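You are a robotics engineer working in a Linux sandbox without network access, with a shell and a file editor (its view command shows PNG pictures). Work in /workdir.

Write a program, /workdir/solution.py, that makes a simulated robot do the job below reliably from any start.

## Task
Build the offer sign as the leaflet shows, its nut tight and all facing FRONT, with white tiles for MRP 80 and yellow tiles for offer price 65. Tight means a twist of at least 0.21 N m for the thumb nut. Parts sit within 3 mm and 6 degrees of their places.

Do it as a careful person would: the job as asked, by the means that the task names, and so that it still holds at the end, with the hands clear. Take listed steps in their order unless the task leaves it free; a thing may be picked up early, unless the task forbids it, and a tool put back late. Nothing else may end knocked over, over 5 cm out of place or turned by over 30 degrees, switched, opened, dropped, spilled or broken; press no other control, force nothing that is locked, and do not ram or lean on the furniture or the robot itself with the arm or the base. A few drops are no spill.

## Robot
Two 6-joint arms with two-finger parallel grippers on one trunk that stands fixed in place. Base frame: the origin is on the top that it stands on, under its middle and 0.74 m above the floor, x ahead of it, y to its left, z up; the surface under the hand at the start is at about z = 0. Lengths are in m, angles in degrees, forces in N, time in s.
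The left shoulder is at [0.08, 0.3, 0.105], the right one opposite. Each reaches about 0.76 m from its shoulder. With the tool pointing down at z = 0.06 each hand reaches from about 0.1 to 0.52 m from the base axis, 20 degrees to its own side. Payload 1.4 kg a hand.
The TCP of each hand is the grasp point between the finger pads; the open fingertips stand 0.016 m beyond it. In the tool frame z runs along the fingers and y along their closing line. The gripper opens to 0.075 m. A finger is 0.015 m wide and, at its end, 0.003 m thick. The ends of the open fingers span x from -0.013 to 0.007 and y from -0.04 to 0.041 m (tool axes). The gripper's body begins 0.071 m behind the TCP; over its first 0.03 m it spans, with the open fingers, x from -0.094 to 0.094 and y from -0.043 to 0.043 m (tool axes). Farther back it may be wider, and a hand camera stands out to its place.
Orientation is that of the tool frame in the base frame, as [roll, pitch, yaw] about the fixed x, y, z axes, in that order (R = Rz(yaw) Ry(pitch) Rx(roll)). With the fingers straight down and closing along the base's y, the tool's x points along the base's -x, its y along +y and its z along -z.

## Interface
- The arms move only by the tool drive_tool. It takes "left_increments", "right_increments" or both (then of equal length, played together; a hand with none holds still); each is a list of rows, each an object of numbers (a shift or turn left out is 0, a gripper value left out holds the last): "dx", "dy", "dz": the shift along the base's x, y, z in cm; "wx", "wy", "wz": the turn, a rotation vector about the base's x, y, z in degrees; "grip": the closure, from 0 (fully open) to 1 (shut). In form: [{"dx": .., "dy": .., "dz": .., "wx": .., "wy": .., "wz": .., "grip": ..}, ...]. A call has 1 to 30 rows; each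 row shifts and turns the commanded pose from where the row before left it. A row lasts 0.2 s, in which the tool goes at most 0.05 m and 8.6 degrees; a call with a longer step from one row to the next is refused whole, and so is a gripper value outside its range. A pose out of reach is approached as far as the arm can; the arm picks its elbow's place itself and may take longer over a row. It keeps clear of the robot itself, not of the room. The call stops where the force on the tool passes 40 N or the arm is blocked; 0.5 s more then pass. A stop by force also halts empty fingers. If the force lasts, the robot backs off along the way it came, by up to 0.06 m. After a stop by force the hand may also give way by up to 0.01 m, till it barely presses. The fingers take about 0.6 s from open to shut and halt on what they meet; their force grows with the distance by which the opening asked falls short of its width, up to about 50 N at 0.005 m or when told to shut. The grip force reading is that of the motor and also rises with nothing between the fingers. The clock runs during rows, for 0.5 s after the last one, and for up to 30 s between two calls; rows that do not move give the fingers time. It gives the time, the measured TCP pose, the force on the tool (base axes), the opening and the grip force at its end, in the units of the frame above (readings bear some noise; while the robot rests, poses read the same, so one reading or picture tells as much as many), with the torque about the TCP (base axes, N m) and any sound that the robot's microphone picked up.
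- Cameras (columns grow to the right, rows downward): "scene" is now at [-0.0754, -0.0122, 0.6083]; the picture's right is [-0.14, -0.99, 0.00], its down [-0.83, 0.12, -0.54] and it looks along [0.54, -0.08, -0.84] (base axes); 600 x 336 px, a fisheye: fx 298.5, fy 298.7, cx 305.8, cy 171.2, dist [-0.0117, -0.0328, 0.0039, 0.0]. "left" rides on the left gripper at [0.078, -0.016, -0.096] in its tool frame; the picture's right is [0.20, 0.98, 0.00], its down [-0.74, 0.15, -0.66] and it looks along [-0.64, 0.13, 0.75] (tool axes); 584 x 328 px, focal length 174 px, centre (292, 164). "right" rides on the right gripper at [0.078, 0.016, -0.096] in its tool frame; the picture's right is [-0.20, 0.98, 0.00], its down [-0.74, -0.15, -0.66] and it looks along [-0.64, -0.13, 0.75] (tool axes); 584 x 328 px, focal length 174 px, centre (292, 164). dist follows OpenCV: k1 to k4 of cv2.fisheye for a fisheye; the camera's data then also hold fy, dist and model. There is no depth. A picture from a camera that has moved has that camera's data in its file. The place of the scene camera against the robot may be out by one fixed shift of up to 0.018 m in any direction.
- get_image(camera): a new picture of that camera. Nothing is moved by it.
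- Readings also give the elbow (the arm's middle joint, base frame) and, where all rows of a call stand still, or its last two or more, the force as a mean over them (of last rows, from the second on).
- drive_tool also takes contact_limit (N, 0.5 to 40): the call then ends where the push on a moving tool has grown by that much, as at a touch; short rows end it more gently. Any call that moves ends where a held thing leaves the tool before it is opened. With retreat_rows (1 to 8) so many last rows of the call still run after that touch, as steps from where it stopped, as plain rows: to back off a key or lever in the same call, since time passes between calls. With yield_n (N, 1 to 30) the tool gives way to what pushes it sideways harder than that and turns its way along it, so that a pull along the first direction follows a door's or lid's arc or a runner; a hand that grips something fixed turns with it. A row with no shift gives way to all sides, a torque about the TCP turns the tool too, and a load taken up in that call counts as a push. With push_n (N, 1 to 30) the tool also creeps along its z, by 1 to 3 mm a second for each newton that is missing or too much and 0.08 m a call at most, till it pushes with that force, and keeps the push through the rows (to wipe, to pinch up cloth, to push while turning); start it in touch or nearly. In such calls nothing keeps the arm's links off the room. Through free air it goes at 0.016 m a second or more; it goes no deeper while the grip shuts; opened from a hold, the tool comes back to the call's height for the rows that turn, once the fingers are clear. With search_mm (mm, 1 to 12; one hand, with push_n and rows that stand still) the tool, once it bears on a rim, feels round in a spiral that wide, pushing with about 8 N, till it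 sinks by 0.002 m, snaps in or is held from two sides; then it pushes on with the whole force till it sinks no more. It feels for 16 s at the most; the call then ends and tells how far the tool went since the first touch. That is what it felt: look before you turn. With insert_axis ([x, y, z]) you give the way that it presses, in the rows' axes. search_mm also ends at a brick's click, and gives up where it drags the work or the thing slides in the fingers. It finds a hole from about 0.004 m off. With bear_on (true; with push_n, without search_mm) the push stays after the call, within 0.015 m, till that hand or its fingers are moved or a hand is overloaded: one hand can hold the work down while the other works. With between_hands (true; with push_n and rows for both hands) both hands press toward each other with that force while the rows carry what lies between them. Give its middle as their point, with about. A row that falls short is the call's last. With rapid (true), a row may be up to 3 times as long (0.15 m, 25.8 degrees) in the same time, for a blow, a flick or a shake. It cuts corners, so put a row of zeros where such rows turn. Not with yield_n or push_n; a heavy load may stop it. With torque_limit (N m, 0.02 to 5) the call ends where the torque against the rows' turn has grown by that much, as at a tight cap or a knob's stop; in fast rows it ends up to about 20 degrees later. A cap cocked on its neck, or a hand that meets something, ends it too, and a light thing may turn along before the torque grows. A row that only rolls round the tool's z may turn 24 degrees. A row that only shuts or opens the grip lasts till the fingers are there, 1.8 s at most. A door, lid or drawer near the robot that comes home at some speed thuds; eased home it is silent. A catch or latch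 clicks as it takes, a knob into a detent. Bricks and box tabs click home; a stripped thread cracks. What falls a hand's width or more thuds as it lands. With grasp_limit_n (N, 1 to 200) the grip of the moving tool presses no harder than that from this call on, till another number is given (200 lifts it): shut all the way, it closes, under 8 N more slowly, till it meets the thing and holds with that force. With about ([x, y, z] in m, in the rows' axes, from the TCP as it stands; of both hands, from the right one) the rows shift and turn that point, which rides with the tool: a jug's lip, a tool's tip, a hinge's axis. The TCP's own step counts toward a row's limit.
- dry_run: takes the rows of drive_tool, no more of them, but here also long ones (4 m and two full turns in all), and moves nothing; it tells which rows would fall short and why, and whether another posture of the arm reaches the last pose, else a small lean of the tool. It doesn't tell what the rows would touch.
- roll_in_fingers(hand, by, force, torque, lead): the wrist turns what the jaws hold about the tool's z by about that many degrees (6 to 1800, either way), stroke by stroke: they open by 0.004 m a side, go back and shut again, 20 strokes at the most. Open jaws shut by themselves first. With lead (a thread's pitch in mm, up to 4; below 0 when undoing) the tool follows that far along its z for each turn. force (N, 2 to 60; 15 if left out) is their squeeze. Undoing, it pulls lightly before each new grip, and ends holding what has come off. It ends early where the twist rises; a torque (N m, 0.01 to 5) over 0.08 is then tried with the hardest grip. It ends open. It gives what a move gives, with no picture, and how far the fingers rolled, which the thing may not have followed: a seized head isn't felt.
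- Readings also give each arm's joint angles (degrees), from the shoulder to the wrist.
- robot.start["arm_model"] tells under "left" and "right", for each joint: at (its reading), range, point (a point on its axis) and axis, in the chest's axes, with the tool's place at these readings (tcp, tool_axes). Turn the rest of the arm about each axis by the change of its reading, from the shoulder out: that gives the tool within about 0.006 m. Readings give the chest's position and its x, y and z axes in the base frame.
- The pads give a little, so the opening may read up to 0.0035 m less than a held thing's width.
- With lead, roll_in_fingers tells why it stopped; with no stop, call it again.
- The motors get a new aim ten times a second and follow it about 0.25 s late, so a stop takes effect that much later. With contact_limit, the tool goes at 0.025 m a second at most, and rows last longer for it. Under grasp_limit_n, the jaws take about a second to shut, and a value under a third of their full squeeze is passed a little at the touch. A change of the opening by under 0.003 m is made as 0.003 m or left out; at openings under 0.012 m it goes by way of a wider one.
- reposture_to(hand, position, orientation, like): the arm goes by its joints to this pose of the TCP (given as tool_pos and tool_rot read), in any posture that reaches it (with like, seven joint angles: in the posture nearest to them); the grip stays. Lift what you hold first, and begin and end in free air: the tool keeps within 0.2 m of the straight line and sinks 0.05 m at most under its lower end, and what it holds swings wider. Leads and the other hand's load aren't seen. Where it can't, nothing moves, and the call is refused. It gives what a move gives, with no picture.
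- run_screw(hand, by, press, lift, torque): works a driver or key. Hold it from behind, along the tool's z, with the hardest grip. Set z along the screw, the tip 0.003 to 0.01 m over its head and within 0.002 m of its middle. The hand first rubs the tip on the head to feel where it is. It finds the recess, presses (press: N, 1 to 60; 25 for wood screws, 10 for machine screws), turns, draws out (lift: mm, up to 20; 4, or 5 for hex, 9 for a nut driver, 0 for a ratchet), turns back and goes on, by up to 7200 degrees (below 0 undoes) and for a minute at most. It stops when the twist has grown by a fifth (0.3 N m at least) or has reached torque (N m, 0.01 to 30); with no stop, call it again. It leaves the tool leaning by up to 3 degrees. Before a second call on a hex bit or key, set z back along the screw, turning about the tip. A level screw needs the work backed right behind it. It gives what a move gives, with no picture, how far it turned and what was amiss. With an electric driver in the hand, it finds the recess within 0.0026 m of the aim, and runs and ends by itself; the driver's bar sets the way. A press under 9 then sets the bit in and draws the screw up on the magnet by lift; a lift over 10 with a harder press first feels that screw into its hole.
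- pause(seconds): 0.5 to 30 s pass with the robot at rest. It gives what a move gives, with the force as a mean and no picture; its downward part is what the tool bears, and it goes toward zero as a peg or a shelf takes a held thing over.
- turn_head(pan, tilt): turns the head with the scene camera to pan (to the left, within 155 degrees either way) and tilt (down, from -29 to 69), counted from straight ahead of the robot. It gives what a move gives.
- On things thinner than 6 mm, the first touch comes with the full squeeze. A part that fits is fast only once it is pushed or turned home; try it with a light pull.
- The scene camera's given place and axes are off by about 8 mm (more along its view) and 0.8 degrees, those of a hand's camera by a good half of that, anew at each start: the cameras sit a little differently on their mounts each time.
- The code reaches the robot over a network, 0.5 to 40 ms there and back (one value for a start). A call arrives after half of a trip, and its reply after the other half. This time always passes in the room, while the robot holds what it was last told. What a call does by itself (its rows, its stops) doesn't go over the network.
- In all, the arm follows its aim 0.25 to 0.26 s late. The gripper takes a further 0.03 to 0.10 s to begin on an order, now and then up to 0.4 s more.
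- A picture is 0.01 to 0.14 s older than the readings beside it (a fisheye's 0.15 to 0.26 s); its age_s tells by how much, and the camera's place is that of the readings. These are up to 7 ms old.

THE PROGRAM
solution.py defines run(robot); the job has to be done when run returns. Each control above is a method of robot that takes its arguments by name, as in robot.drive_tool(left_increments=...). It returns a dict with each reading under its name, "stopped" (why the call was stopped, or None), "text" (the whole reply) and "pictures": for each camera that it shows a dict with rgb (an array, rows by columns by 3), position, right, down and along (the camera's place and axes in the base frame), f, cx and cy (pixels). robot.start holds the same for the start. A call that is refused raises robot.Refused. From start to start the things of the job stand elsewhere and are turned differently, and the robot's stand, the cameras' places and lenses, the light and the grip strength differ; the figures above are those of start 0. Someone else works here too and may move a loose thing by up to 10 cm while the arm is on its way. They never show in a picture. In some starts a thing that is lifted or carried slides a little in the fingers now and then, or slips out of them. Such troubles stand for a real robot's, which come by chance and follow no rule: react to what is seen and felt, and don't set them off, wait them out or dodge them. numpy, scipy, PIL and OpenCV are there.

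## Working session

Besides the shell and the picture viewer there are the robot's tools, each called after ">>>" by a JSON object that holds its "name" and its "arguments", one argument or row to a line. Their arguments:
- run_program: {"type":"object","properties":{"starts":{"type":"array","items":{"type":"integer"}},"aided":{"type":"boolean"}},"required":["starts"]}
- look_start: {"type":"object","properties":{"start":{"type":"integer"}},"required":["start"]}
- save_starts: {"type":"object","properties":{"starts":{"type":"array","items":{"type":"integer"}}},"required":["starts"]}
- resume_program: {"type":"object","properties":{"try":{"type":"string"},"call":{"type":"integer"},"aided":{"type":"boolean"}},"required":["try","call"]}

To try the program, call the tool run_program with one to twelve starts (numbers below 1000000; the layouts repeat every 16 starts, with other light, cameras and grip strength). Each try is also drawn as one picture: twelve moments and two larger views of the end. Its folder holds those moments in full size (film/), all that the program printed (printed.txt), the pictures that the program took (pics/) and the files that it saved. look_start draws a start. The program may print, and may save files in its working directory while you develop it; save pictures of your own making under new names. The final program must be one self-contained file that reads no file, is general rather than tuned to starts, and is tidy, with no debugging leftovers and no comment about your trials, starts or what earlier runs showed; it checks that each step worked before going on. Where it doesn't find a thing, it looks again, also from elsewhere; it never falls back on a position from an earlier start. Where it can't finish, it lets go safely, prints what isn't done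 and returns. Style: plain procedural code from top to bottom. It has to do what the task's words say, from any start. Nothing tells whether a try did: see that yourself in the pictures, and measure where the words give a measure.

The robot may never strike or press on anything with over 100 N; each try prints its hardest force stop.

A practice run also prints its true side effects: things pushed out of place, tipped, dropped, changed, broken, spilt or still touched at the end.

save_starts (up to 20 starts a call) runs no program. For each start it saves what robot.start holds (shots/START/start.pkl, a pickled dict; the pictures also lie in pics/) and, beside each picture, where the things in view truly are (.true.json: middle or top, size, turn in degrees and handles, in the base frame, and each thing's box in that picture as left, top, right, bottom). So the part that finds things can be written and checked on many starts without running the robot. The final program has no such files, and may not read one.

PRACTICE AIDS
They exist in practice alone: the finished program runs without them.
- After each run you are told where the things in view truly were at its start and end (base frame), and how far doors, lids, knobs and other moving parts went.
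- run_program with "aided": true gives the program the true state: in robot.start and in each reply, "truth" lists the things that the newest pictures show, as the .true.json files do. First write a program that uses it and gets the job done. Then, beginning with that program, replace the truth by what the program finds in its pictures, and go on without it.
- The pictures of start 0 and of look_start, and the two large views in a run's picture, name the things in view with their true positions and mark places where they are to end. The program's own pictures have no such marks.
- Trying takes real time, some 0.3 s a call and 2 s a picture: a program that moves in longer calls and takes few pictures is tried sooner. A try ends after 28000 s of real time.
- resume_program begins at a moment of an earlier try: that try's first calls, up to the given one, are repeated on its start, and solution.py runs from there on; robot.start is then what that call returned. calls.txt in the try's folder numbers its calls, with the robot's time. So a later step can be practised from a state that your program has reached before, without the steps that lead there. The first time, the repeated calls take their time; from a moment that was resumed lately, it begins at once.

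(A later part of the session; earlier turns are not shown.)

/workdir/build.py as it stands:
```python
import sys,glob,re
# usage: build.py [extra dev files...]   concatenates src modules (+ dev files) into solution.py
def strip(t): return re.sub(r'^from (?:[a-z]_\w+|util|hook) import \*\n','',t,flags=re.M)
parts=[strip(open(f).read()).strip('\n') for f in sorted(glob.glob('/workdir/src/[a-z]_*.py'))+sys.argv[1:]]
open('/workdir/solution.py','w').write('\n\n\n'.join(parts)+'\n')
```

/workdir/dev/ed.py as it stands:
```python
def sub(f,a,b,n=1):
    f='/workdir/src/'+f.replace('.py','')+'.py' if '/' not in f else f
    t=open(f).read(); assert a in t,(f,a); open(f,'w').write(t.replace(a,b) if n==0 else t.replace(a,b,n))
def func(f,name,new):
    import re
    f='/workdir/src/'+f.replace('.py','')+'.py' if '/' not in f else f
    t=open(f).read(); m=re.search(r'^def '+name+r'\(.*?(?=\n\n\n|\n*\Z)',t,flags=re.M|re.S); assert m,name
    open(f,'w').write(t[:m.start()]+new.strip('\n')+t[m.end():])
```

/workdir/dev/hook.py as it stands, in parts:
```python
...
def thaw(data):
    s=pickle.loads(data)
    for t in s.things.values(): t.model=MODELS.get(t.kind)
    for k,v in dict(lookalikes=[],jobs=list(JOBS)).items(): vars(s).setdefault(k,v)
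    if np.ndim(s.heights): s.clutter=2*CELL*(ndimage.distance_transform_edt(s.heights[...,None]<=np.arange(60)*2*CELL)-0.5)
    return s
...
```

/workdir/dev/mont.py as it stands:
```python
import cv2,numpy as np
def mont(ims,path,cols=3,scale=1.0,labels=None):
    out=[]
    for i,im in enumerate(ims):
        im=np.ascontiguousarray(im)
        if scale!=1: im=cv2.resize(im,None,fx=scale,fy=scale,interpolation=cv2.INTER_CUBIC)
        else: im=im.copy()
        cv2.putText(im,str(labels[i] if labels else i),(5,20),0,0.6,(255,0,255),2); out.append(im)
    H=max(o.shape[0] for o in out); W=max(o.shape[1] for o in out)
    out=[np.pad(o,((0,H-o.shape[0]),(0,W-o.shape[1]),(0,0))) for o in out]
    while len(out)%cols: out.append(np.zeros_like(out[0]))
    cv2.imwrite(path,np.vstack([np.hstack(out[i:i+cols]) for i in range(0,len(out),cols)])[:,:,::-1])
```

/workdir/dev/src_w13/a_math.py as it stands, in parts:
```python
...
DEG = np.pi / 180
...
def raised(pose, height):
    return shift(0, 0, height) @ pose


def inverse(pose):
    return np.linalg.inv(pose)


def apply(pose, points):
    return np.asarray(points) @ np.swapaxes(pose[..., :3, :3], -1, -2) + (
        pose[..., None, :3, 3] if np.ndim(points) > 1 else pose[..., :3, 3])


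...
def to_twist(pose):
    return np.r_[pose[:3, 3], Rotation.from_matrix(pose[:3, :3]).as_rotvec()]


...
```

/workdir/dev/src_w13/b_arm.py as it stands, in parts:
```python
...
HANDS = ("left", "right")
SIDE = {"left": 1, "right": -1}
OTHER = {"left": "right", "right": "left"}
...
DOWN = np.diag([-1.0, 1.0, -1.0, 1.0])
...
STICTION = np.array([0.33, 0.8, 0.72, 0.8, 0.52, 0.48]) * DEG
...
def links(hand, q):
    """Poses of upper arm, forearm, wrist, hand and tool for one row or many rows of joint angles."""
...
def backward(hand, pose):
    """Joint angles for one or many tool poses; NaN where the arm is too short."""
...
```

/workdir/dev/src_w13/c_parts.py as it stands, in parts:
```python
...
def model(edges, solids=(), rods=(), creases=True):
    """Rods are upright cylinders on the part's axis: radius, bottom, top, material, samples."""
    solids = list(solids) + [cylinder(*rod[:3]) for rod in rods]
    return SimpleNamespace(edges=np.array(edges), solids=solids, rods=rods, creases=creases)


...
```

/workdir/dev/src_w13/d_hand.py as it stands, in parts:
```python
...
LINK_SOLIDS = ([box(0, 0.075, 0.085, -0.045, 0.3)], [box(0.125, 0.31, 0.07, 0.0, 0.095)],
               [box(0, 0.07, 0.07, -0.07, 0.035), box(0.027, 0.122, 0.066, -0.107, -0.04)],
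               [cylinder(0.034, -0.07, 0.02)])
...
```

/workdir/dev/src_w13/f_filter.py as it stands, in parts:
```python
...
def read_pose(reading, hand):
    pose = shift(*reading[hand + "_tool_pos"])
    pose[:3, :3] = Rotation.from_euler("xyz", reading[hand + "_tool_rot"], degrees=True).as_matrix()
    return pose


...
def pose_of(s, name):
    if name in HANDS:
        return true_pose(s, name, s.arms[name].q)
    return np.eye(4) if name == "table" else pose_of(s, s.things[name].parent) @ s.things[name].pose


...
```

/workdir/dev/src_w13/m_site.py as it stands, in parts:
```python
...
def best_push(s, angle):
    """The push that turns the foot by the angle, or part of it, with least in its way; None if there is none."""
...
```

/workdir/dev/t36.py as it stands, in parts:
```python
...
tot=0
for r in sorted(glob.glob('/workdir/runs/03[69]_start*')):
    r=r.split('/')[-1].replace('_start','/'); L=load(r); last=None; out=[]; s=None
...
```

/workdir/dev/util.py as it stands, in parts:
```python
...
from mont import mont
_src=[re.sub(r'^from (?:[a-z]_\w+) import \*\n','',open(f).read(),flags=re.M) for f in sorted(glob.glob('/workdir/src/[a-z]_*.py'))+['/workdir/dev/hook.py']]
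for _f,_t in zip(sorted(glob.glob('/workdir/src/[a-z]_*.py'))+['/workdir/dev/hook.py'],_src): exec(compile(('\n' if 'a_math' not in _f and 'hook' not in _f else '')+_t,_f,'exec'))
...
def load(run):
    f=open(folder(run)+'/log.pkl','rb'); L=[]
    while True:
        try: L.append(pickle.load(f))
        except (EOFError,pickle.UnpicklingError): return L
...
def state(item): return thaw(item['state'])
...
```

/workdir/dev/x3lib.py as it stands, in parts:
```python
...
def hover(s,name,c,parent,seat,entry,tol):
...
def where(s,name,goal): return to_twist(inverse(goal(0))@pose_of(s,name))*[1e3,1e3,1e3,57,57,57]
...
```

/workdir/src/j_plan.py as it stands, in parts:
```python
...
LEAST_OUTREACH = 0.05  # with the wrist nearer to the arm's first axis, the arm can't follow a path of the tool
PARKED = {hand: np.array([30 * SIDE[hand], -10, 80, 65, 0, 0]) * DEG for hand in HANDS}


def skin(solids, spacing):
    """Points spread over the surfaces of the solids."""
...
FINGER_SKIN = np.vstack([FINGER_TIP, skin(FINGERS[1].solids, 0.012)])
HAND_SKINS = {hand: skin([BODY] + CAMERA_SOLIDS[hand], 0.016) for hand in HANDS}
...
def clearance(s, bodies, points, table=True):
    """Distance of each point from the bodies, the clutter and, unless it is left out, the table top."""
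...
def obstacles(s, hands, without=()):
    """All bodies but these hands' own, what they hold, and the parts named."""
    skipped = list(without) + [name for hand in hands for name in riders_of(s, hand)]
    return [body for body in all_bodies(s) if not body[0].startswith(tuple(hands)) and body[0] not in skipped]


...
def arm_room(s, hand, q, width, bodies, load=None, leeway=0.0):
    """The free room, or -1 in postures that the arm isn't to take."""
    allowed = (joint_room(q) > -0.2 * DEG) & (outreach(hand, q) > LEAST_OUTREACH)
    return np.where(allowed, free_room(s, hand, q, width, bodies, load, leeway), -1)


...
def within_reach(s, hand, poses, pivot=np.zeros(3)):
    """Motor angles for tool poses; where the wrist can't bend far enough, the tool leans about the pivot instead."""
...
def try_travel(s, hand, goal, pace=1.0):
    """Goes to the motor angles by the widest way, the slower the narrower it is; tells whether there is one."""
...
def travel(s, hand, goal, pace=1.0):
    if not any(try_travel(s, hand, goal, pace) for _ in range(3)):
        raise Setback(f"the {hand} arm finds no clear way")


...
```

View /workdir/runs/040_start119/film.png

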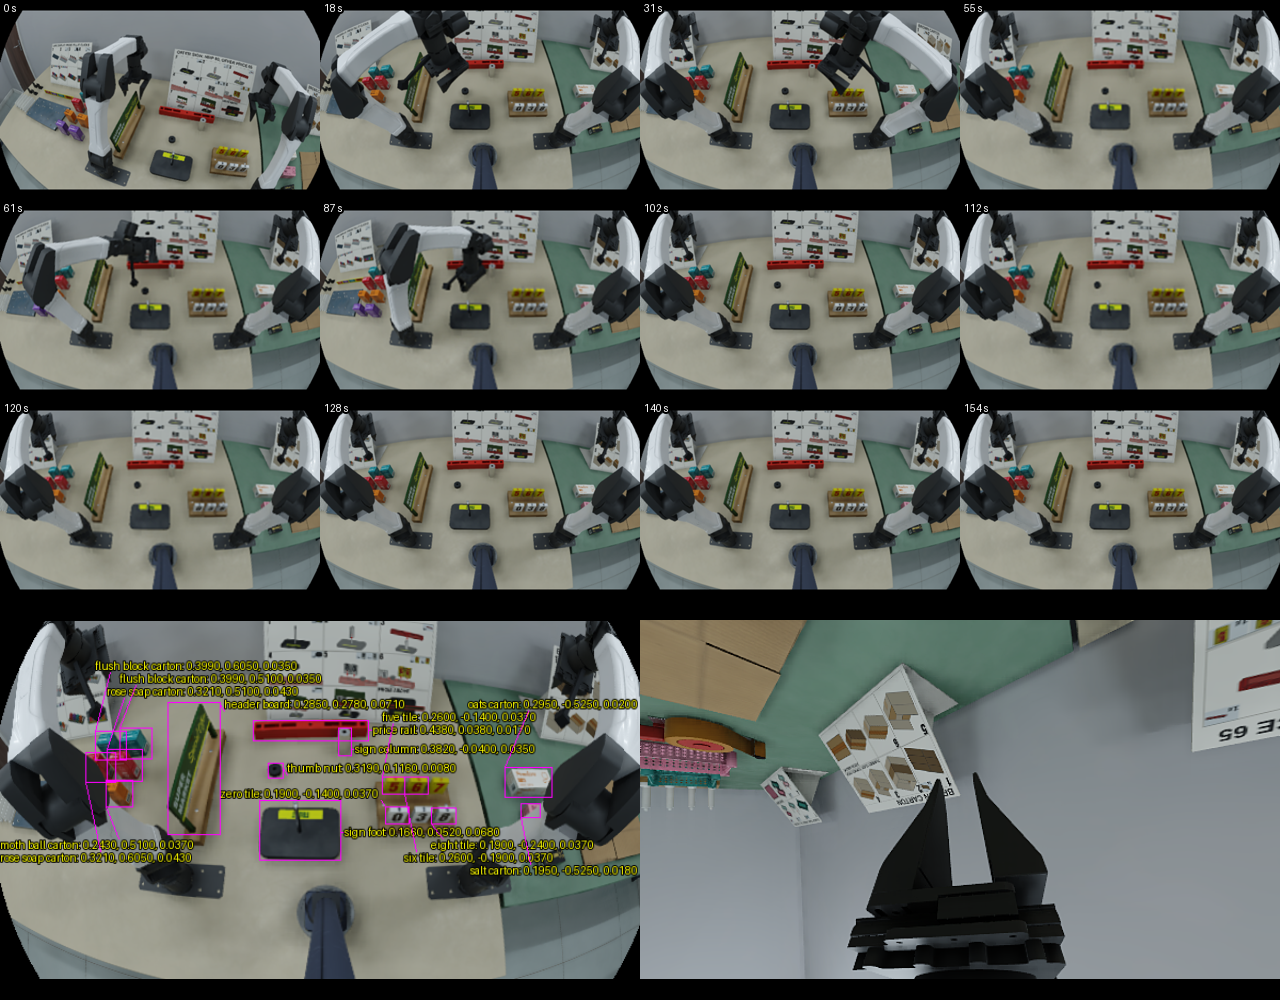

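```bash
cd /workdir && cat src/m_site.py; sed -n 1,135p src/l_hold.py
```

```text
from l_hold import *
# ---------------------------------------------------------------- where to build
# The arms reach over the rod only in a narrow ring, and only with the rail pointing roughly their way.

STROKE = 75 * DEG  # the nut is turned from this far to one side to as far to the other
FINGERTIP_RISE = 0.006  # over the nut's underside, while it is turned
NEAR_YAW = 4 * DEG


def level_path(start, end):
    move, angle = (end - start)[:2, 3], wrap(yaw_of(end) - yaw_of(start))
    t = np.linspace(0, 1, int(max(np.linalg.norm(move) / 0.02, abs(angle) / (10 * DEG))) + 2)
    return shift(t * move[0], t * move[1], 0) @ start @ turn(2, t * angle)


def turned_like(pose, other):
    return shift(*np.moveaxis(pose[..., :3, 3], -1, 0)) @ turn(2, yaw_of(other))


def in_the_way(s, path, berth=0.012):
    skins = {name: skin_of(s, name) for name in LOOSE[1:] if parent_of(s, name) == "table"}
    return [name for name, points in skins.items()
            if depth_in(MODELS["foot"].solids[:1], apply(inverse(path), points * [1, 1, 0] + 0.01 * Z)).max() > -berth]


def keeps_clear(s, path):
    """Whether the foot, along this path, keeps off all that isn't to be moved."""
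    room = clearance(s, obstacles(s, HANDS, LOOSE), apply(path, PART_SKINS["foot"][::2]), table=False).min(-1)
    return room.min() > min(0.012, room[0] - 0.002)


def as_built(s, site, steps):
    """A copy of the estimate with the foot at the site and the steps done."""
    things = {name: SimpleNamespace(**vars(thing)) for name, thing in s.things.items()}
    things["foot"].pose = site
    for name, parent, seat in steps:
        things[name].parent, things[name].pose = parent, seat
    return SimpleNamespace(**{**vars(s), "things": things})


def screwing_hand(site):
    return min(HANDS, key=lambda hand: np.linalg.norm((site - BASE[hand])[:2, 3]))


def screwing_poses(nut, angles):
    """Tool poses round the nut, at these angles from the arm's own plane."""
    outward = (nut - BASE[screwing_hand(nut)])[:2, 3]
    place = shift(*nut[:3, 3] + (FINGERTIP_RISE + 0.016) * Z)
    return place @ turn(2, np.arctan2(outward[1], outward[0]) + angles) @ DOWN


def screwing_margin(s, site):
    hand, strokes = screwing_hand(site), screwing_poses(raised(site, THREAD_START), np.linspace(-STROKE, STROKE, 7))
    margin = joint_margin(motor_angles(s, hand, strokes)).min()
    if margin <= 0:
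        return margin
    q = within_reach(s, hand, raised(strokes, np.array([[0], [0.04]])))
    return min(margin, arm_room(s, hand, q, HOLDS["nut"].opening, obstacles(s, HANDS, LOOSE)).min() / 0.015 - 0.4)


def carry_cost(carry):
    return 4 * (1 - carry.margin) ** 2 + 0.2 * (carry.margin - carry.worth) if carry else np.inf


def building_cost(s, site, steps, blocking, budget):
    """What speaks against building at the site: tight margins and extra moves; infinite beyond the budget."""
    t, total = as_built(s, site, steps), 0.0
    for name, parent, seat in reversed(steps):
        goal, cost = station(t, parent, seat), np.inf
        least = max(1 - np.sqrt(max(budget - total, 0) / 4), 0.1)
        if name not in blocking:
            t.things[name] = s.things[name]
            cost = carry_cost(best_carry(t, name, station_of(t, name), goal, least))
        if name in LOOSE and cost > 0.8:
            cost = min(cost, carry_cost(best_carry(t, name, goal, goal, least)) + 0.6 * (name not in blocking))
        total += cost
        if total == np.inf:
            break
        if name in blocking:
            del t.things[name]
    return total


def choose_site(s, steps):
    """The pose of the foot at which the whole sign is built with least trouble."""
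    start, count = pose_of(s, "foot"), 1200
    former = start if s.site is None else s.site
    bases = np.array([BASE[hand] for hand in HANDS])[s.random.integers(2, size=count)]
    azimuths, radii = s.random.uniform(-1.9, 1.9, count), s.random.uniform(0.18, 0.3, count)
    sites = bases @ turn(2, azimuths) @ shift(radii, 0, -bases[:, 2, 3])
    sites = np.concatenate([[start, former, turned_like(former, start)], turned_like(sites[:250], start),
                            sites[250:] @ turn(2, s.random.uniform(-np.pi, np.pi, count - 250))])
    sign = as_built(s, np.eye(4), steps)
    points = np.vstack([apply(pose_of(sign, name), PART_SKINS[name][::3]) for name in ("foot", "rail", "header")])
    rooms, options = clearance(s, obstacles(s, [], LOOSE), apply(sites, points), table=False).min(-1), []
    for k in np.flatnonzero(rooms > np.r_[0.005, 0.012, 0.012, np.full(count, 0.018)]):
        path, margin = level_path(start, sites[k]), screwing_margin(s, sites[k])
        if margin > 0 and keeps_clear(s, path):
            angle = abs(wrap(yaw_of(sites[k]) - yaw_of(start)))
            blocking = in_the_way(s, path, 0.012 + 0.015 * (angle > DEG)) if k else []
            effort = (0.4 + 2 * np.linalg.norm((sites[k] - start)[:2, 3])) * (k > 0)
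            effort += (0.4 + 0.5 * angle) * (angle > DEG)
            options.append((effort + 0.6 * len(blocking) + 3 * (1 - margin) ** 2, k, blocking))
    best, best_cost = None, 14.0
    for effort, k, blocking in sorted(options):
        if effort + 1.3 >= best_cost:
            break
        cost = effort + building_cost(s, sites[k], steps, blocking, best_cost - effort - 1)
        if cost < best_cost:
            best, best_cost = sites[k], cost
            note("site", k, best, effort, cost, blocking)
    if best is None:
        raise Setback("there is no place to build the sign")
    return best


# ---------------------------------------------------------------- moving the foot
# It is too heavy to carry. It is slid by its rod, and turned by a push near one end of a long edge.

FOOT_LIFT = 13.5  # newtons of the foot's weight that the hand takes while it slides
STIFFNESS = np.array([80, 80, 80, 10, 10, 10])  # of the joints, N m a radian
PUSH_X, PIVOT_X, EDGE_Y = 0.053, 0.07, 0.0546  # pushed at PUSH_X, the foot turns about a point on the other side
PUSH_GAP = 0.008


def push_table(end, edge):
    """Poses of the shut fingers just off that end of that long edge of the foot."""
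    finger, holds, dislikes = FINGER_SKIN + [0, 0.002, 0], [], []
    points = np.vstack([finger, finger * [1, -1, 1], HAND_SKINS["left"], HAND_SKINS["right"]])
    for yaw in np.arange(24) * 15 * DEG:
        for lean in np.array([-24, -12, 0, 12, 24]) * DEG:
            hold = turn(2, yaw) @ turn(1, lean) @ DOWN
            hand = apply(hold, points)
            hand, hold = hand + (0.004 - hand[:, 2].min()) * Z, raised(hold, 0.004 - hand[:, 2].min())
            first = hand[np.argmin(edge * hand[:, 1] + 10 * np.maximum(hand[:, 2] - FOOT_TOP, 0))]
            move = np.array([end * PUSH_X, edge * (EDGE_Y + PUSH_GAP), first[2]]) - first
            if np.linalg.norm((hand + move)[:, :2], axis=1).min() > 0.03:
                holds.append([shift(*move) @ hold])
                dislikes.append(0.5 * abs(lean))
    return SimpleNamespace(width=0.004, opening=0.004, holds=np.array(holds), dislike=np.array(dislikes),
                           hover=np.full(len(holds), 0.05))


PUSH_HOLDS = {(end, edge): push_table(end, edge) for end in (-1, 1) for edge in (-1, 1)}


def force_lead(hand, q, force):
    """By how much the joints' command has to lead them for the tool to exert the force."""
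    return force @ forward(hand, q)[:3, :3] @ joint_twists(hand, q)[:3] / STIFFNESS


def pressing_aim(s, hand, pose, force):
    arm, q = s.arms[hand], motor_angles(s, hand, pose)
    if np.isnan(q).any():
        raise Setback("a pose is out of reach")
    lead = arm.sticks.mean(0) + np.diff(arm.sticks, axis=0)[0] / 2 * np.clip((q - arm.q) / (0.5 * DEG), -1, 1)
    return q + lead + force_lead(hand, q, force)


def ease_off(s, hand):
    arm = s.arms[hand]
    drive(s, hand, [arm.aim + share * (arm.q + arm.sticks.mean(0) - arm.aim) for share in (0.25, 0.5, 0.75)], pace=0.25)


def best_drag(s, name, kind, path, force=np.zeros(3)):
    """The hand and the hold with most margin all along the path; None if there is none.

    The force, in the part's frame, is what the hand will have to exert.
    """
    bodies, options = obstacles(s, HANDS, [name] + riders_of(s, name)), []
    for hand in HANDS:
        q = motor_angles(s, hand, path[:, None] @ kind.holds[:, 0])
        margins = joint_margin(q).min(0)
        dislike = kind.dislike + np.nan_to_num(np.abs(q[..., 4:]) @ [0.3, 0.06]).max(0)
        dislike = dislike + np.linalg.norm((path - BASE[hand])[:, :2, 3], axis=1).max() * 2
        rows = np.argsort(dislike - margins)[:30]
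        rooms = [clear_margin(s, hand, name, station(s, "table", pose), kind, (rows, 0), bodies)
                 for pose in path[[0, len(path) // 2, -1]]]
        for row, margin in zip(rows, np.minimum(margins[rows], np.min(rooms, 0))):
            lead = force_lead(hand, q[-1, row], path[-1, :3, :3] @ force)
            if margin > 0.3 and joint_room(q[-1, row] + lead) > 0:
                worth = margin - dislike[row] - 1.5 * np.abs(lead).max() + s.random.uniform(0, 0.1)
                options.append(SimpleNamespace(worth=worth, hand=hand, kind=kind, path=path, force=force,
                                               hold=kind.holds[row, 0], hover=kind.hover[row]))
    return max(options, key=lambda drag: drag.worth, default=None)


def take_for_drag(s, name, goal):
    """Grips a part that is to be moved level toward the goal; gives the hand and how far this one hold will do."""
    path = level_path(pose_of(s, name), goal)
    while (drag := best_drag(s, name, DRAG_HOLDS[name], path)) is None:
        if len(path) < 4:
            raise Setback(f"no hand can shift the {name}")
        path = path[:len(path) * 2 // 3]
    note("SLIDE", drag.hand, drag.hold @ DOWN, path[-1])
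    approach(s, name, drag.hand, drag.hold, drag.hover, drag.kind.opening)
    grasp(s, name, drag.hand)
    hand_over(s, name, drag.hand)
    return drag.hand, path[-1]


def let_go_of_foot(s):
    pose = on_table(pose_of(s, "foot"))
    let_go(s, "foot", "table", pose, table_spread("foot", pose, 4, 8))


def slide_foot(s, goal):
    """Takes most of the foot's weight by its rod and slides it toward the goal."""
    hand, end = take_for_drag(s, "foot", goal)
    hold, lag, path = relative(s, hand, "foot")[0], np.zeros(3), level_path(pose_of(s, "foot"), end)
    lifts = [pressing_aim(s, hand, path[0] @ hold, share * FOOT_LIFT * Z) for share in (0.3, 0.6, 0.8, 1)]
    drive(s, hand, lifts, pace=0.25)
    for k in [*range(1, len(path) - 1), -1, -1, -1, -1]:
        drive(s, hand, [pressing_aim(s, hand, shift(*lag) @ path[k] @ hold, FOOT_LIFT * Z)], pace=0.25)
        lag += 0.5 * (path[k] - pose_of(s, "foot"))[:3, 3] * [1, 1, 0]
        note("slid", hand, s, k, inverse(path[k]) @ pose_of(s, "foot"), lag * 1e3)
        if np.linalg.norm(lag) > 0.03 or k < 0 and not differs(pose_of(s, "foot"), end, 0.004, 2 * DEG):
            break
    ease_off(s, hand)
    let_go_of_foot(s)
    look(s, hand)
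    note("foot", "foot", s, inverse(end) @ pose_of(s, "foot"))


def best_push(s, angle):
    """The push that turns the foot by the angle, or part of it, with least in its way; None if there is none."""
    start, options = pose_of(s, "foot"), []
    for step in {np.clip(angle, -most, most) for most in (40 * DEG, 22 * DEG)}:
        for edge in (-1, 1):
            end = -edge * int(np.sign(angle))
            pivot = shift(-end * PIVOT_X, 0, 0)
            path = start @ pivot @ turn(2, np.linspace(0, step, 9)) @ inverse(pivot)
            if keeps_clear(s, path):
                blocking = in_the_way(s, path, 0.02)
                t = SimpleNamespace(**{**vars(s), "things": {k: v for k, v in s.things.items() if k not in blocking}})
                push = best_drag(t, "foot", PUSH_HOLDS[end, edge], path, -12.0 * edge * Y)
                if push is not None:
                    push.worth += 3 * abs(step) - 2 * len(blocking) - 10 * np.linalg.norm((path[-1] - s.site)[:2, 3])
                    options.append((push, blocking))
    return max(options, key=lambda option: option[0].worth, default=(None, []))


def push_foot(s, push):
    """Leads the shut fingers along the arc of the pushed edge, pressing harder till the foot follows."""
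    hand, inward, force = push.hand, push.force / np.linalg.norm(push.force), 0.0
    note("PUSH", hand, push.hold @ DOWN, inverse(push.path[0]) @ push.path[-1])
    approach(s, "foot", hand, push.hold, push.hover, push.kind.opening)
    path = pose_of(s, "foot") @ inverse(push.path[0]) @ push.path
    tools, done = path @ shift(*(PUSH_GAP + 0.002) * inward) @ push.hold, 0
    stride = np.linalg.norm((tools[1] - tools[0])[:3, 3])
    for _ in range(25):
        k = min(done + int(0.008 / stride) + 1, len(path) - 1)
        normal = path[k, :3, :3] @ inward
        try:
            drive(s, hand, [pressing_aim(s, hand, tools[k], force * normal)], pace=0.25, rest=2)
        except Setback:
            break
        behind = (tools - pose_of(s, hand))[:, :3, 3] @ normal
        done, force = np.abs(behind).argmin(), force + min(200 * behind[k], 2.5)
        note("pushed", hand, s, k, done, force, (tools[k] - pose_of(s, hand))[:3, 3] * 1e3)
        if behind[-1] < 0.0015 or force > 20:
            break
    ease_off(s, hand)
    enter(s, "foot", "table", path[done], table_spread("foot", path[done], 8, 6))
    line_to(s, hand, raised(shift(*-0.008 * normal) @ pose_of(s, hand), 0.004), pace=0.5)
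    line_to(s, hand, raised(pose_of(s, hand), 0.05), pace=0.6, rest=2)
    look(s, hand)
    note("foot", "foot", s, inverse(path[-1]) @ pose_of(s, "foot"))


def turning_spot(s):
    """The spot near the site with most room all round for turning the foot."""
    spots = shift(*np.mgrid[0.2:0.36:0.02, -0.26:0.27:0.02].reshape(2, -1), 0)
    circle = apply(turn(2, np.arange(24) * 15 * DEG), [0.15, 0, 0.01])
    room = clearance(s, obstacles(s, HANDS, LOOSE), apply(spots, circle), table=False).min(-1)
    return spots[np.argmax(room - 0.03 * np.linalg.norm((spots - s.site)[:, :2, 3], axis=1))]


def clear_path(s, steps, blocking, path):
    """Sets the blocking parts aside, off this path of the foot and off its way on to the site."""
    yard = [("yard", pose, [cylinder(0.09, 0, 0.02)]) for pose in [*path, *level_path(path[-1], s.site)]]
    for k, (name, parent, seat) in enumerate(steps):
        if name in blocking:
            later = as_built(s, s.site, steps[:k])
            set_aside(s, name, later, station(later, parent, seat), yard)
            locate(s, *LOOSE)


def place_foot(s, steps):
    """Chooses where to build and brings the foot there, a push or a slide at a time."""
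    s.site = choose_site(s, steps)
    for _ in range(20):
        if foot_is_placed(s):
            return
        foot = pose_of(s, "foot")
        angle = wrap(yaw_of(s.site) - yaw_of(foot))
        push, blocking = best_push(s, angle) if abs(angle) > NEAR_YAW else (None, [])
        path = level_path(foot, turned_like(turning_spot(s) if abs(angle) > NEAR_YAW else s.site, foot))
        if push is None and not (differs(foot, path[-1], 0.008, 1) and keeps_clear(s, path)):
            break
        if push is None:
            blocking = in_the_way(s, path)
        if blocking:
            clear_path(s, steps, blocking, push.path if push else path)
        elif push:
            push_foot(s, push)
        else:
            slide_foot(s, path[-1])
        locate(s, *LOOSE)
        if not blocking and not differs(pose_of(s, "foot"), s.site, 1, 3 * NEAR_YAW):
            s.site = choose_site(s, steps)
    raise Setback("the foot stays short of its place")


def foot_is_placed(s):
    return s.site is not None and not differs(pose_of(s, "foot"), s.site, 0.008, NEAR_YAW)
from k_seek import *
# ---------------------------------------------------------------- taking hold of parts
# A hold is the tool's pose in the part's frame. The pads lie on upright faces, and the tool may lean along them.
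# Holds in one row of a table differ only by a spin that leaves a round part as it is.

RIMS = {"table": 0.0, "foot": ROD_TOP, "rail": RAIL_HEIGHT, "rack": RACK_TOP, "stand": STAND_TOP}


def hold_table(kind, width, opening, spots, most_lean, turns, spins=1):
    """The holds of a kind of part, but for those in which the hand would touch the part or what it stands on."""
    solids, finger = MODELS[kind].solids, FINGER_SKIN + [0, opening / 2, 0]
    top, holds, dislikes, hovers = max(body.corners[:, 2].max() for body in solids), [], [], []
    for x, z in spots:
        for lean in np.arange(-most_lean, most_lean + 1, 7) * DEG:
            hold = shift(x, 0, z) @ turn(1, lean) @ DOWN
            points = apply(hold, np.vstack([finger, HAND_SKINS["left"]]))
            if depth_in(solids, points).max() < -0.006 and points[:, 2].min() > 0.001:
                for yaw in np.arange(turns) / turns * 2 * np.pi:
                    holds.append(turn(2, yaw + np.arange(spins) / spins * 2 * np.pi) @ hold)
                    dislikes.append(0.5 * abs(lean) + 3 * abs(x))
                    hovers.append(max(top + 0.028 - z, 0.04) + 0.02)
    return SimpleNamespace(width=width, opening=opening, holds=np.array(holds), dislike=np.array(dislikes),
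                           hover=np.array(hovers))


def lying_holds():
    """The holds of a column on its side, by either end. Those that lean far along it can stand it up."""
    spins = turn(2, np.arange(16) * np.pi / 8)
    spins = np.vstack([spins, raised(turn(0, np.pi), COLUMN_HEIGHT) @ spins])
    holds = np.array([spins @ shift(0.007, 0, z) @ turn(1, lean * DEG) @ DOWN @ turn(2, roll)
                      for z in (0.035, 0.047, 0.059) for lean in (48, 56, 64, 77, 90) for roll in (0, np.pi)])
    return SimpleNamespace(width=0.026, opening=0.044, holds=holds, dislike=20 * (0.059 - holds[:, 0, 2, 3]),
                           hover=np.full(len(holds), 0.06))


HOLDS = {
    "foot": hold_table("foot", 0.008, 0.04, [(0, 0.082)], 28, 24),
    "column": hold_table("column", 0.026, 0.052, [(0, 0.045), (0, 0.058)], 35, 1, 16),
    "rail": hold_table("rail", 0.028, 0.052, [(0, 0.0225)], 35, 2),
    "nut": hold_table("nut", 0.031, 0.055, [(0, 0.0195)], 21, 1, 16),
    "white": hold_table("white", 0.012, 0.034, [(0, 0.044), (0, 0.053)], 42, 2),
    "header": hold_table("header", 0.008, 0.04, [(x, z) for x in (0, -0.05) for z in (0.095, 0.108, 0.12)], 42, 2),
}
HOLDS["yellow"], HOLDS["lying column"] = HOLDS["white"], lying_holds()
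END_HOLDS = {"rail": hold_table("rail", 0.028, 0.052, [(x, 0.0225) for x in (-0.1, -0.05, 0.05, 0.1)], 35, 2)}
DRAG_HOLDS = {"foot": HOLDS["foot"], "rail": hold_table("rail", 0.028, 0.052, [(-0.06, 0.0225), (0.06, 0.0225)], 35, 2)}


def station(s, parent, place):
    """A place for a part on a parent: its pose, and how far it has to go straight up from there to be free."""
    return SimpleNamespace(pose=pose_of(s, parent) @ place, draw=max(RIMS[parent] - place[2, 3], 0) + 0.004)


def station_of(s, name):
    return station(s, s.things[name].parent, s.things[name].pose)


def joint_margin(q):
    """1 is plenty of room in all joints, 0 none."""
    return np.minimum(joint_room(q) / (6 * DEG) + 0.1, 1)


def clear_margin(s, hand, name, end, kind, at, bodies):
    """The hand's clearance as it comes down open, shuts and lifts; 1 is plenty, 0 none."""
    tools, hovers = end.pose @ kind.holds[at], kind.hover[at[0]]
    heights = np.array([0 * hovers, 0.3 * hovers, 0.6 * hovers, hovers])
    q = within_reach(s, hand, raised(tools, heights))
    coming = arm_room(s, hand, q, kind.opening, bodies + [(name, end.pose, s.things[name].model.solids)], leeway=0.008)
    q = within_reach(s, hand, raised(tools, np.array([[0], [0.5], [1]]) * (end.draw + 0.012)))
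    leaving = arm_room(s, hand, q, kind.width, bodies, leeway=0.008)
    return (np.minimum(coming.min(0) - 0.002, leaving.min(0)) - 0.001) / 0.007


def best_carry(s, name, start, goal, least=0.0, kind=None):
    """The hand and the holds at both ends that leave most margin; None if none leaves `least`."""
    kind, ends, best = kind or HOLDS["lying column" if lies(start.pose) else s.things[name].kind], (start, goal), None
    bodies = obstacles(s, HANDS, [name] + riders_of(s, name))
    for hand in HANDS:
        q = np.array([[motor_angles(s, hand, raised(end.pose @ kind.holds, height)) for height in (0, end.draw)]
                      for end in ends])
        margins, unchecked = joint_margin(q).min(1), np.ones(q[:, 0].shape[:-1], bool)
        dislike = kind.dislike[:, None] + np.nan_to_num(np.abs(q[:, 0, ..., 4:]) @ [0.15, 0.06])
        dislike += sum(np.linalg.norm((end.pose - BASE[hand])[:2, 3]) for end in ends)
        while True:
            worth = np.where(margins > least, margins - dislike, -np.inf)
            rows = np.argsort(-worth.max(-1).min(0))[:5]
            spins = np.argsort(-worth[:, rows], axis=-1)[..., :3]
            row, (first, last), top = rows[0], spins[:, 0, 0], worth[:, rows[0]].max(-1).min()
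            if top <= (best.worth if best else -np.inf):
                break
            if not unchecked[[0, 1], row, [first, last]].any():
                best = SimpleNamespace(worth=top, margin=margins[[0, 1], row, [first, last]].min(), hand=hand,
                                       kind=kind, hold=kind.holds[row, first], last_hold=kind.holds[row, last],
                                       hover=kind.hover[row])
                break
            for k, end in enumerate(ends):
                at = np.repeat(rows, spins.shape[-1]), spins[k].ravel()
                room = clear_margin(s, hand, name, end, kind, at, bodies)
                margins[k][at], unchecked[k][at] = np.minimum(margins[k][at], room), False
    return best


def look_before_grasp(s, hand, name, first):
    """Makes sure that the part is still there. One in a holder can only lean, so from close by it need not show."""
    loose = parent_of(s, name) == "table"
    for lean in (1, 4):
        loosen(s, name, spread_of(0, 0, 0, lean * (first and name not in LOOSE), 0, 0))
        pic = look(s, hand)
        if pic.doubtful and look(s, "scene").moved:
            raise Setback("something has been moved")
        fit = pic.fits[name]
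        if fit is None or fits_well(fit) or not loose and (fit.share > 0.25 or not first):
            return
    if loose and not riders_of(s, name):
        forget(s, name)
    raise Setback(f"the {name} doesn't show where it was")


def approach(s, name, hand, hold, hover, opening):
    """Brings the open fingers round a part."""
    def tool(height):
        return raised(pose_of(s, name) @ hold, height)

    park(s, OTHER[hand])
    set_opening(s, hand, opening)
    travel(s, hand, within_reach(s, hand, tool(hover)))
    for k, height in enumerate((0.014, 0.002)):
        look_before_grasp(s, hand, name, k == 0)
        line_to(s, hand, tool(height), pace=0.6, rest=2)
    if settle(s, hand, tool(0), np.eye(4), spread_of(1.2, 0.9, 1, 1.5, 2, 1.5)) > 3:
        raise Setback(f"the fingers don't get round the {name}")


def grasp(s, name, hand, force=200):
    kind = HOLDS[s.things[name].kind]
```

```bash
cd /workdir && grep -n "def all_bodies" -B22 -A22 src/*.py | cut -d- -f3- | cut -c1-140 | head -70; cd dev; cat > t38.py <<'EOF'
from util import *
L=load('40/119')
s=[state(x) for x in L if x['state'] and x['n']<=64][-1]
push,bl=best_push(s,-100*DEG); print(bl,push.hand,to_twist(push.hold@DOWN)*U)
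q=within_reach(s,push.hand,raised(pose_of(s,'foot')@push.hold,push.hover))
print(q/DEG, s.arms['left'].q/DEG)
for b in obstacles(s,[push.hand]): print(b[0],round(1e3*float(arm_room(s,push.hand,q,0.004,[b])),1),end='; ')
EOF
python t38.py
```

```text
    """After a move the joints' play is another one, and their offsets are known a little less well."""
    arm = s.arms[hand]
    play, offsets = (np.arange(STATES)[arm.at][which] for which in (PLAY, OFFSET))
    arm.errors[PLAY] = 0
    s.cov[play], s.cov[:, play] = 0, 0
    s.cov[play, play] = (0.07 * DEG) ** 2
    s.cov[offsets, offsets] += (0.1 * DEG) ** 2 * size


def finger_offset(s, hand, side):
    return shift(0, side * s.arms[hand].width / 2, 0)


def hand_bodies(s, hand):
    """Name, pose and solids of each piece of an arm."""
    arm, tool = s.arms[hand], pose_of(s, hand)
    poses = base_error(hand, arm.errors) @ np.array(links(hand, arm.q + joint_errors(hand, arm, arm.q)))
    bodies = [(hand + " link", pose, solids) for pose, solids in zip(poses, LINK_SOLIDS)]
    bodies += [(f"{hand} finger {side}", tool @ finger_offset(s, hand, side), FINGERS[side].solids) for side in FINGERS]
    return bodies + [(hand + " body", tool, [BODY]), (hand + " camera", tool, CAMERA_SOLIDS[hand])]


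src/f_filter.py:168:def all_bodies(s):
    parts = [(name, pose_of(s, name), s.things[name].model.solids) for name in PARTS if name in s.things]
    return parts + hand_bodies(s, "left") + hand_bodies(s, "right") + MOUNTINGS
[] right [60.19 69.1  20.    0.    0.    0.  ]
[85.76 44.55 53.56 79.53  0.01  0.01] [ 29.78 -10.43  80.21  64.92  -0.3   -0.3 ]
foot 38.5; rail 40.0; rack 40.0; stand 40.0; header 40.0; nut 40.0; column 40.0; tile 0 40.0; tile 1 40.0; tile 2 40.0; tile 3 40.0; tile 4 40.0; tile 5 40.0; left link -21.9; left link 24.3; left link 40.0; left link 40.0; left finger -1 40.0; left finger 1 40.0; left body 40.0; left camera 40.0; pole 40.0; scene camera 10.3; base 32.6; base 40.0; 
```

```bash
cd /workdir && grep -n "def new_state" -A22 src/f_filter.py; sed -n 135,260p src/l_hold.py
```

```text
27:def new_state(robot):
28-    s = SimpleNamespace(robot=robot, reading=robot.start, arms={}, things={}, cov=np.zeros((STATES, STATES)),
29-                        random=np.random.default_rng(0), table={}, heights=0, clutter=None, seen=False,
30-                        last_seen={}, lookalikes=[], site=None, rail_checked=False, nut_snug=False, jobs=list(JOBS))
31-    for k, hand in enumerate(HANDS):
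32-        pose, at = read_pose(robot.start, hand), slice(k * len(ARM_SPREAD), (k + 1) * len(ARM_SPREAD))
33-        q = backward(hand, pose)
34-        s.arms[hand] = SimpleNamespace(at=at, errors=ARM_MEAN.copy(), q=q, aim=q, slack=np.zeros(6),
35-                                       sticks=np.array([-STICTION, STICTION]),
36-                                       width=robot.start[hand + "_width"])
37-        s.cov[at, at] = np.diag(ARM_SPREAD ** 2)
38-        mount = inverse(pose) @ given_eye(robot.start["pictures"][hand])
39-        enter(s, hand + " camera", hand, mount, spread_of(5, 5, 5, 0.45, 0.45, 0.45))
40-    return s
41-
42-
43-def enter(s, name, parent, pose, spread, kind=None):
44-    """Puts a thing into the estimate and forgets what was known of it."""
45-    first = 2 * len(ARM_SPREAD) + 6 * (PARTS + CAMERAS).index(name)
46-    at = slice(first, first + 6)
47-    s.things[name] = SimpleNamespace(at=at, parent=parent, pose=pose, model=MODELS.get(kind or name), kind=kind or name)
48-    s.cov[at], s.cov[:, at] = 0, 0
49-    s.cov[at, at] = np.diag(spread ** 2)
    kind = HOLDS[s.things[name].kind]
    set_opening(s, hand, 0, grasp_limit_n=force)
    if abs(s.arms[hand].width + 0.001 - kind.width) > 0.003:
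        note("missed", hand, s)
        set_opening(s, hand, kind.opening)
        loosen(s, name, spread_of(4, 4, 1, 2, 2, 5))
        raise Setback(f"the fingers didn't close on the {name}")


def allow_for_slide(s, name, distance, angle):
    """A held part may have slid along the pads by so many millimetres and degrees."""
    loosen(s, name, spread_of(distance, 0.1, distance, 0.04, angle, 0.04), inverse(s.things[name].pose))


def pick(s, name, carry):
    """Takes a part and lifts it free. The pads centre it between them and lay its faces along them."""
    hand, start = carry.hand, station_of(s, name)
    note("PICK", name, hand, carry.margin, carry.hold @ DOWN)
    approach(s, name, hand, carry.hold, carry.hover, carry.kind.opening)
    grasp(s, name, hand)
    offset = to_twist(inverse(pose_of(s, hand)) @ pose_of(s, name) @ carry.hold) * [1, 0, 1, 0, 1, 0]
    enter(s, name, hand, from_twist(offset) @ inverse(carry.last_hold), np.zeros(6), s.things[name].kind)
    loosen(s, name, spread_of(1.5, 0.3, 1.5, 0.4, 1.5, 0.4), carry.last_hold)
    line_to(s, hand, raised(pose_of(s, hand), start.draw + 0.02), pace=0.4, rest=2)
    note("lifted", hand, s)


def move_part(s, name, pose, **options):
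    """Takes a held part along a straight line to the pose."""
    thing = s.things[name]
    line_to(s, thing.parent, pose @ inverse(thing.pose), thing.pose[:3, 3], **options)


def carry_to(s, name, pose):
    thing = s.things[name]
    travel(s, thing.parent, within_reach(s, thing.parent, pose @ inverse(thing.pose), thing.pose[:3, 3]), pace=0.7)


def let_go(s, name, parent, place, spread):
    """Lets the part come to rest between the barely opened fingers, enters it at its place and draws the hand up."""
    thing = s.things[name]
    hand = thing.parent
    relax(s, hand)
    set_opening(s, hand, HOLDS[thing.kind].width + 0.005)
    set_opening(s, hand, HOLDS[thing.kind].opening)
    enter(s, name, parent, place, spread, thing.kind)
    tool = pose_of(s, hand)
    line_to(s, hand, raised(tool, max(skin_of(s, name)[:, 2].max() + 0.035 - tool[2, 3], 0.04)), pace=0.6, rest=2)


def set_down(s, name, spot):
    """Stands a held part on the table."""
    hand = parent_of(s, name)
    carry_to(s, name, raised(spot, 0.025))
    allow_for_slide(s, name, 2, 3)
    look(s, hand)
    move_part(s, name, raised(spot, -0.003), pace=0.25, rest=3)
    let_go(s, name, "table", on_table(pose_of(s, name)), table_spread(name, spot, 3, 2))
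    look(s, hand)
    note("set down", name, s)


def free_spots(s, name, keep_clear=()):
    """Poses on the table, in random order, where the head has seen room all round the part."""
    x, y, yaw = s.random.uniform([0.1, -0.42, -np.pi], [0.52, 0.42, np.pi], (1500, 3)).T
    poses = shift(x, y, 0) @ turn(2, yaw)
    if lies(pose_of(s, name)):
        poses[::3] = poses[::3] @ LYING
    points = apply(poses, PART_SKINS[s.things[name].kind][::2])
    room = clearance(s, obstacles(s, HANDS, [name]) + list(keep_clear), points, table=False).min(-1)
    cells = ((points[..., :2] - GRID[0, 0]) / (2 * CELL)).T
    to_unseen = 2 * CELL * ndimage.map_coordinates(ndimage.distance_transform_edt(s.seen), cells).min(0)
    room = np.minimum(room, to_unseen + 0.02)
    return poses[room > min(0.035, 0.7 * room.max())]


def put_down(s, name):
    """Stands a held part on the nearest free spot that the hand reaches with the hold it has."""
    check_table(s)
    thing, spots = s.things[name], free_spots(s, name)
    q = motor_angles(s, thing.parent, spots @ inverse(thing.pose))
    room = arm_room(s, thing.parent, q, HOLDS[thing.kind].opening, obstacles(s, [thing.parent]), leeway=0.008)
    margins = np.minimum(joint_margin(q), room / 0.015)
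    if margins.max() < 0.3:
        raise Setback(f"there is no spot to put the {name} down")
    set_down(s, name, spots[np.argmax(margins - np.linalg.norm((spots - pose_of(s, name))[:, :2, 3], axis=1))])


def needs_detour(s, name, goal):
    """Whether a part would get to its goal much more easily from another spot on the table."""
    direct = best_carry(s, name, station_of(s, name), goal)
    least = direct.margin + 0.35 if direct else 0
    return least < 0.85 and best_carry(s, name, goal, goal, least) is not None


def set_aside(s, name, later, goal, keep_clear=()):
    """Moves a part to a free spot from which it can be carried to its goal, as things will stand `later`."""
    start, spots, best = station_of(s, name), free_spots(s, name, keep_clear), None
    kind = None if best_carry(s, name, start, start, 0.3) else END_HOLDS.get(name)
    way = sum(np.linalg.norm((spots - end.pose)[:, :2, 3], axis=1) for end in (start, goal))
    for spot in spots[np.argsort(way)][:80]:
        between, least = station(s, "table", spot), best[0] if best else 0.1
        second = best_carry(later, name, between, goal, least)
        first = second and best_carry(s, name, start, between, least, kind)
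        if first:
            best = min(first.margin, second.margin), first, spot
            if best[0] > 0.8:
                break
    if best is None:
        raise Setback(f"there is no spot to set the {name} aside")
    pick(s, name, best[1])
    set_down(s, name, best[2])
```

```bash
cd /workdir/dev && cat > t39.py <<'EOF'
from util import *
PK={h:[(h+' link',p,so) for p,so in zip(links(h,PARKED[h]),LINK_SOLIDS)] for h in HANDS}
for r in sorted(glob.glob('/workdir/runs/03[69]_start*')+glob.glob('/workdir/runs/040_start*')):
    r=r.split('/')[-1].replace('_start','/'); L=load(r); s=[state(x) for x in L if x['state']][0]; s.clutter=None
    out=[]
    for h in HANDS:
        R=[x for x in L if h+'_tool_pos' in x['reply']]
        q=np.array([backward(h,read_pose(x['reply'],h)) for x in R]); qo=np.array([backward(OTHER[h],read_pose(x['reply'],OTHER[h])) for x in R])
        pk=np.abs(qo-PARKED[OTHER[h]]).max(1)<5*DEG
        arm=s.arms[h]; poses=np.array(links(h,q)); pts=apply(poses[4],np.vstack([FINGER_SKIN,HAND_SKINS[h]]))
        room=clearance(s,PK[OTHER[h]],pts,table=False).min(-1)
        k=np.argmin(np.where(pk,room,1)); out.append(f"{h[0]} {room[k]*1e3:.0f}@{R[k]['n']}")
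    print(r,*out,end=' | ',flush=True)
EOF
python t39.py
```

```text
036/69 l 40@4 r 31@689 | 036/75 l 40@4 r 40@2 | 036/82 l 40@4 r 40@2 | 036/83 l 40@4 r 40@2 | 036/84 l 40@4 r 40@2 | 036/85 l 40@4 r 37@743 | 036/86 l 37@29 r 40@2 | 036/88 l 40@4 r 40@2 | 036/89 l 40@4 r 40@2 | 036/90 l 40@4 r 40@2 | 036/91 l 40@4 r 40@2 | 036/92 l 40@4 r 6@670 | 039/100 l 40@4 r 40@2 | 039/1004 l 40@4 r 40@2 | 039/101 l 40@4 r 40@2 | 039/1011 l 40@4 r 40@2 | 039/102 l 40@4 r 40@2 | 039/103 l 26@29 r 12@67 | 039/108 l 40@4 r 40@2 | 039/99 l 40@4 r 40@2 | 040/109 l 40@4 r 40@2 | 040/110 l -8@152 r 40@2 | 040/111 l 40@4 r 31@84 | 040/112 l 40@4 r 40@2 | 040/113 l 40@4 r 40@2 | 040/114 l 40@4 r 40@2 | 040/115 l 40@4 r 40@2 | 040/116 l 40@4 r 40@2 | 040/117 l 40@4 r 40@2 | 040/118 l 37@29 r 40@2 | 040/119 l 24@31 r 40@2 | 040/120 l 40@4 r 40@2 | 
```

```bash
cd /workdir/dev && python - <<'EOF'
from ed import *
sub('j_plan','''PARKED = {hand: np.array([30 * SIDE[hand], -10, 80, 65, 0, 0]) * DEG for hand in HANDS}
''','''PARKED = {hand: np.array([30 * SIDE[hand], -10, 80, 65, 0, 0]) * DEG for hand in HANDS}
PARKED_LINKS = {hand: [(hand + " link", *link) for link in zip(links(hand, PARKED[hand]), LINK_SOLIDS[:2])]
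                for hand in HANDS}
''')
sub('j_plan','''    if not any(try_travel(s, hand, goal, pace) for _ in range(3)):
''','''    if not any(try_travel(s, hand, goal, pace) for _ in range(3)):
        s.arms[hand].dead_ends.append(goal)
''')
sub('f_filter','''                                       sticks=np.array([-STICTION, STICTION]),
                                       width=robot.start[hand + "_width"])''','''                                       sticks=np.array([-STICTION, STICTION]), dead_ends=[],
                                       width=robot.start[hand + "_width"])''')
func('l_hold','clear_margin','''
def clear_margin(s, hand, name, end, kind, at, bodies):
    """The hand's clearance as it comes down open, shuts and lifts; 1 is plenty, 0 none.

    Near a posture to which the arm has found no way, there counts as being hardly any.
    """
    tools, hovers, bodies = end.pose @ kind.holds[at], kind.hover[at[0]], bodies + PARKED_LINKS[OTHER[hand]]
    heights = np.array([0 * hovers, 0.3 * hovers, 0.6 * hovers, hovers])
    q = within_reach(s, hand, raised(tools, heights))
    coming = arm_room(s, hand, q, kind.opening, bodies + [(name, end.pose, s.things[name].model.solids)], leeway=0.008)
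    for goal in s.arms[hand].dead_ends:
        coming = np.where(np.abs(q[-1] - goal).max(-1) < 10 * DEG, np.minimum(coming, 0.004), coming)
    q = within_reach(s, hand, raised(tools, np.array([[0], [0.5], [1]]) * (end.draw + 0.012)))
    leaving = arm_room(s, hand, q, kind.width, bodies, leeway=0.008)
    return (np.minimum(coming.min(0) - 0.002, leaving.min(0)) - 0.001) / 0.007
''')
sub('/workdir/dev/hook.py','''    if np.ndim(s.heights)''','''    for a in s.arms.values(): vars(a).setdefault('dead_ends',[])
    if np.ndim(s.heights)''')
EOF
cat > t38.py <<'EOF'
from util import *
L=load('40/119')
s=[state(x) for x in L if x['state'] and x['n']<=64][-1]
for i in range(3):
    t=time.time(); push,bl=best_push(s,-100*DEG)
    if push is None: print(None); break
    print(bl,push.hand,to_twist(push.hold@DOWN)*U,to_twist(inverse(push.path[0])@push.path[-1])*U,time.time()-t)
    q=within_reach(s,push.hand,raised(pose_of(s,'foot')@push.hold,push.hover))
    print(q/DEG, arm_room(s,push.hand,q,0.004,obstacles(s,[push.hand])))
    s.arms[push.hand].dead_ends.append(q)
EOF
python t38.py
```

```text
[] right [ 58.96  69.1   21.11   0.   -12.     0.  ] [-16.38 -45.     0.     0.     0.   -40.  ] 0.5923914909362793
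[85.4  30.17 76.12 59.31 -0.88 -0.08] 0.006371512306410726
[] left [ 51.08  71.21  21.11  15.69  -4.2  149.3 ] [-16.38 -45.     0.     0.     0.   -40.  ] 0.5823323726654053
[-83.44 -17.63 129.88  54.78   9.07  34.38] 0.013482154657668187
[] right [ 57.73  70.04  21.11  10.99  -8.43 104.57] [-16.38 -45.     0.     0.     0.   -40.  ] 0.5647523403167725
[  86.54   32.08   72.82   76.54  -11.37 -104.63] 0.007172248094920175
```

```bash
cd /workdir && python build.py dev/hook.py
```

```text
(no output)
```

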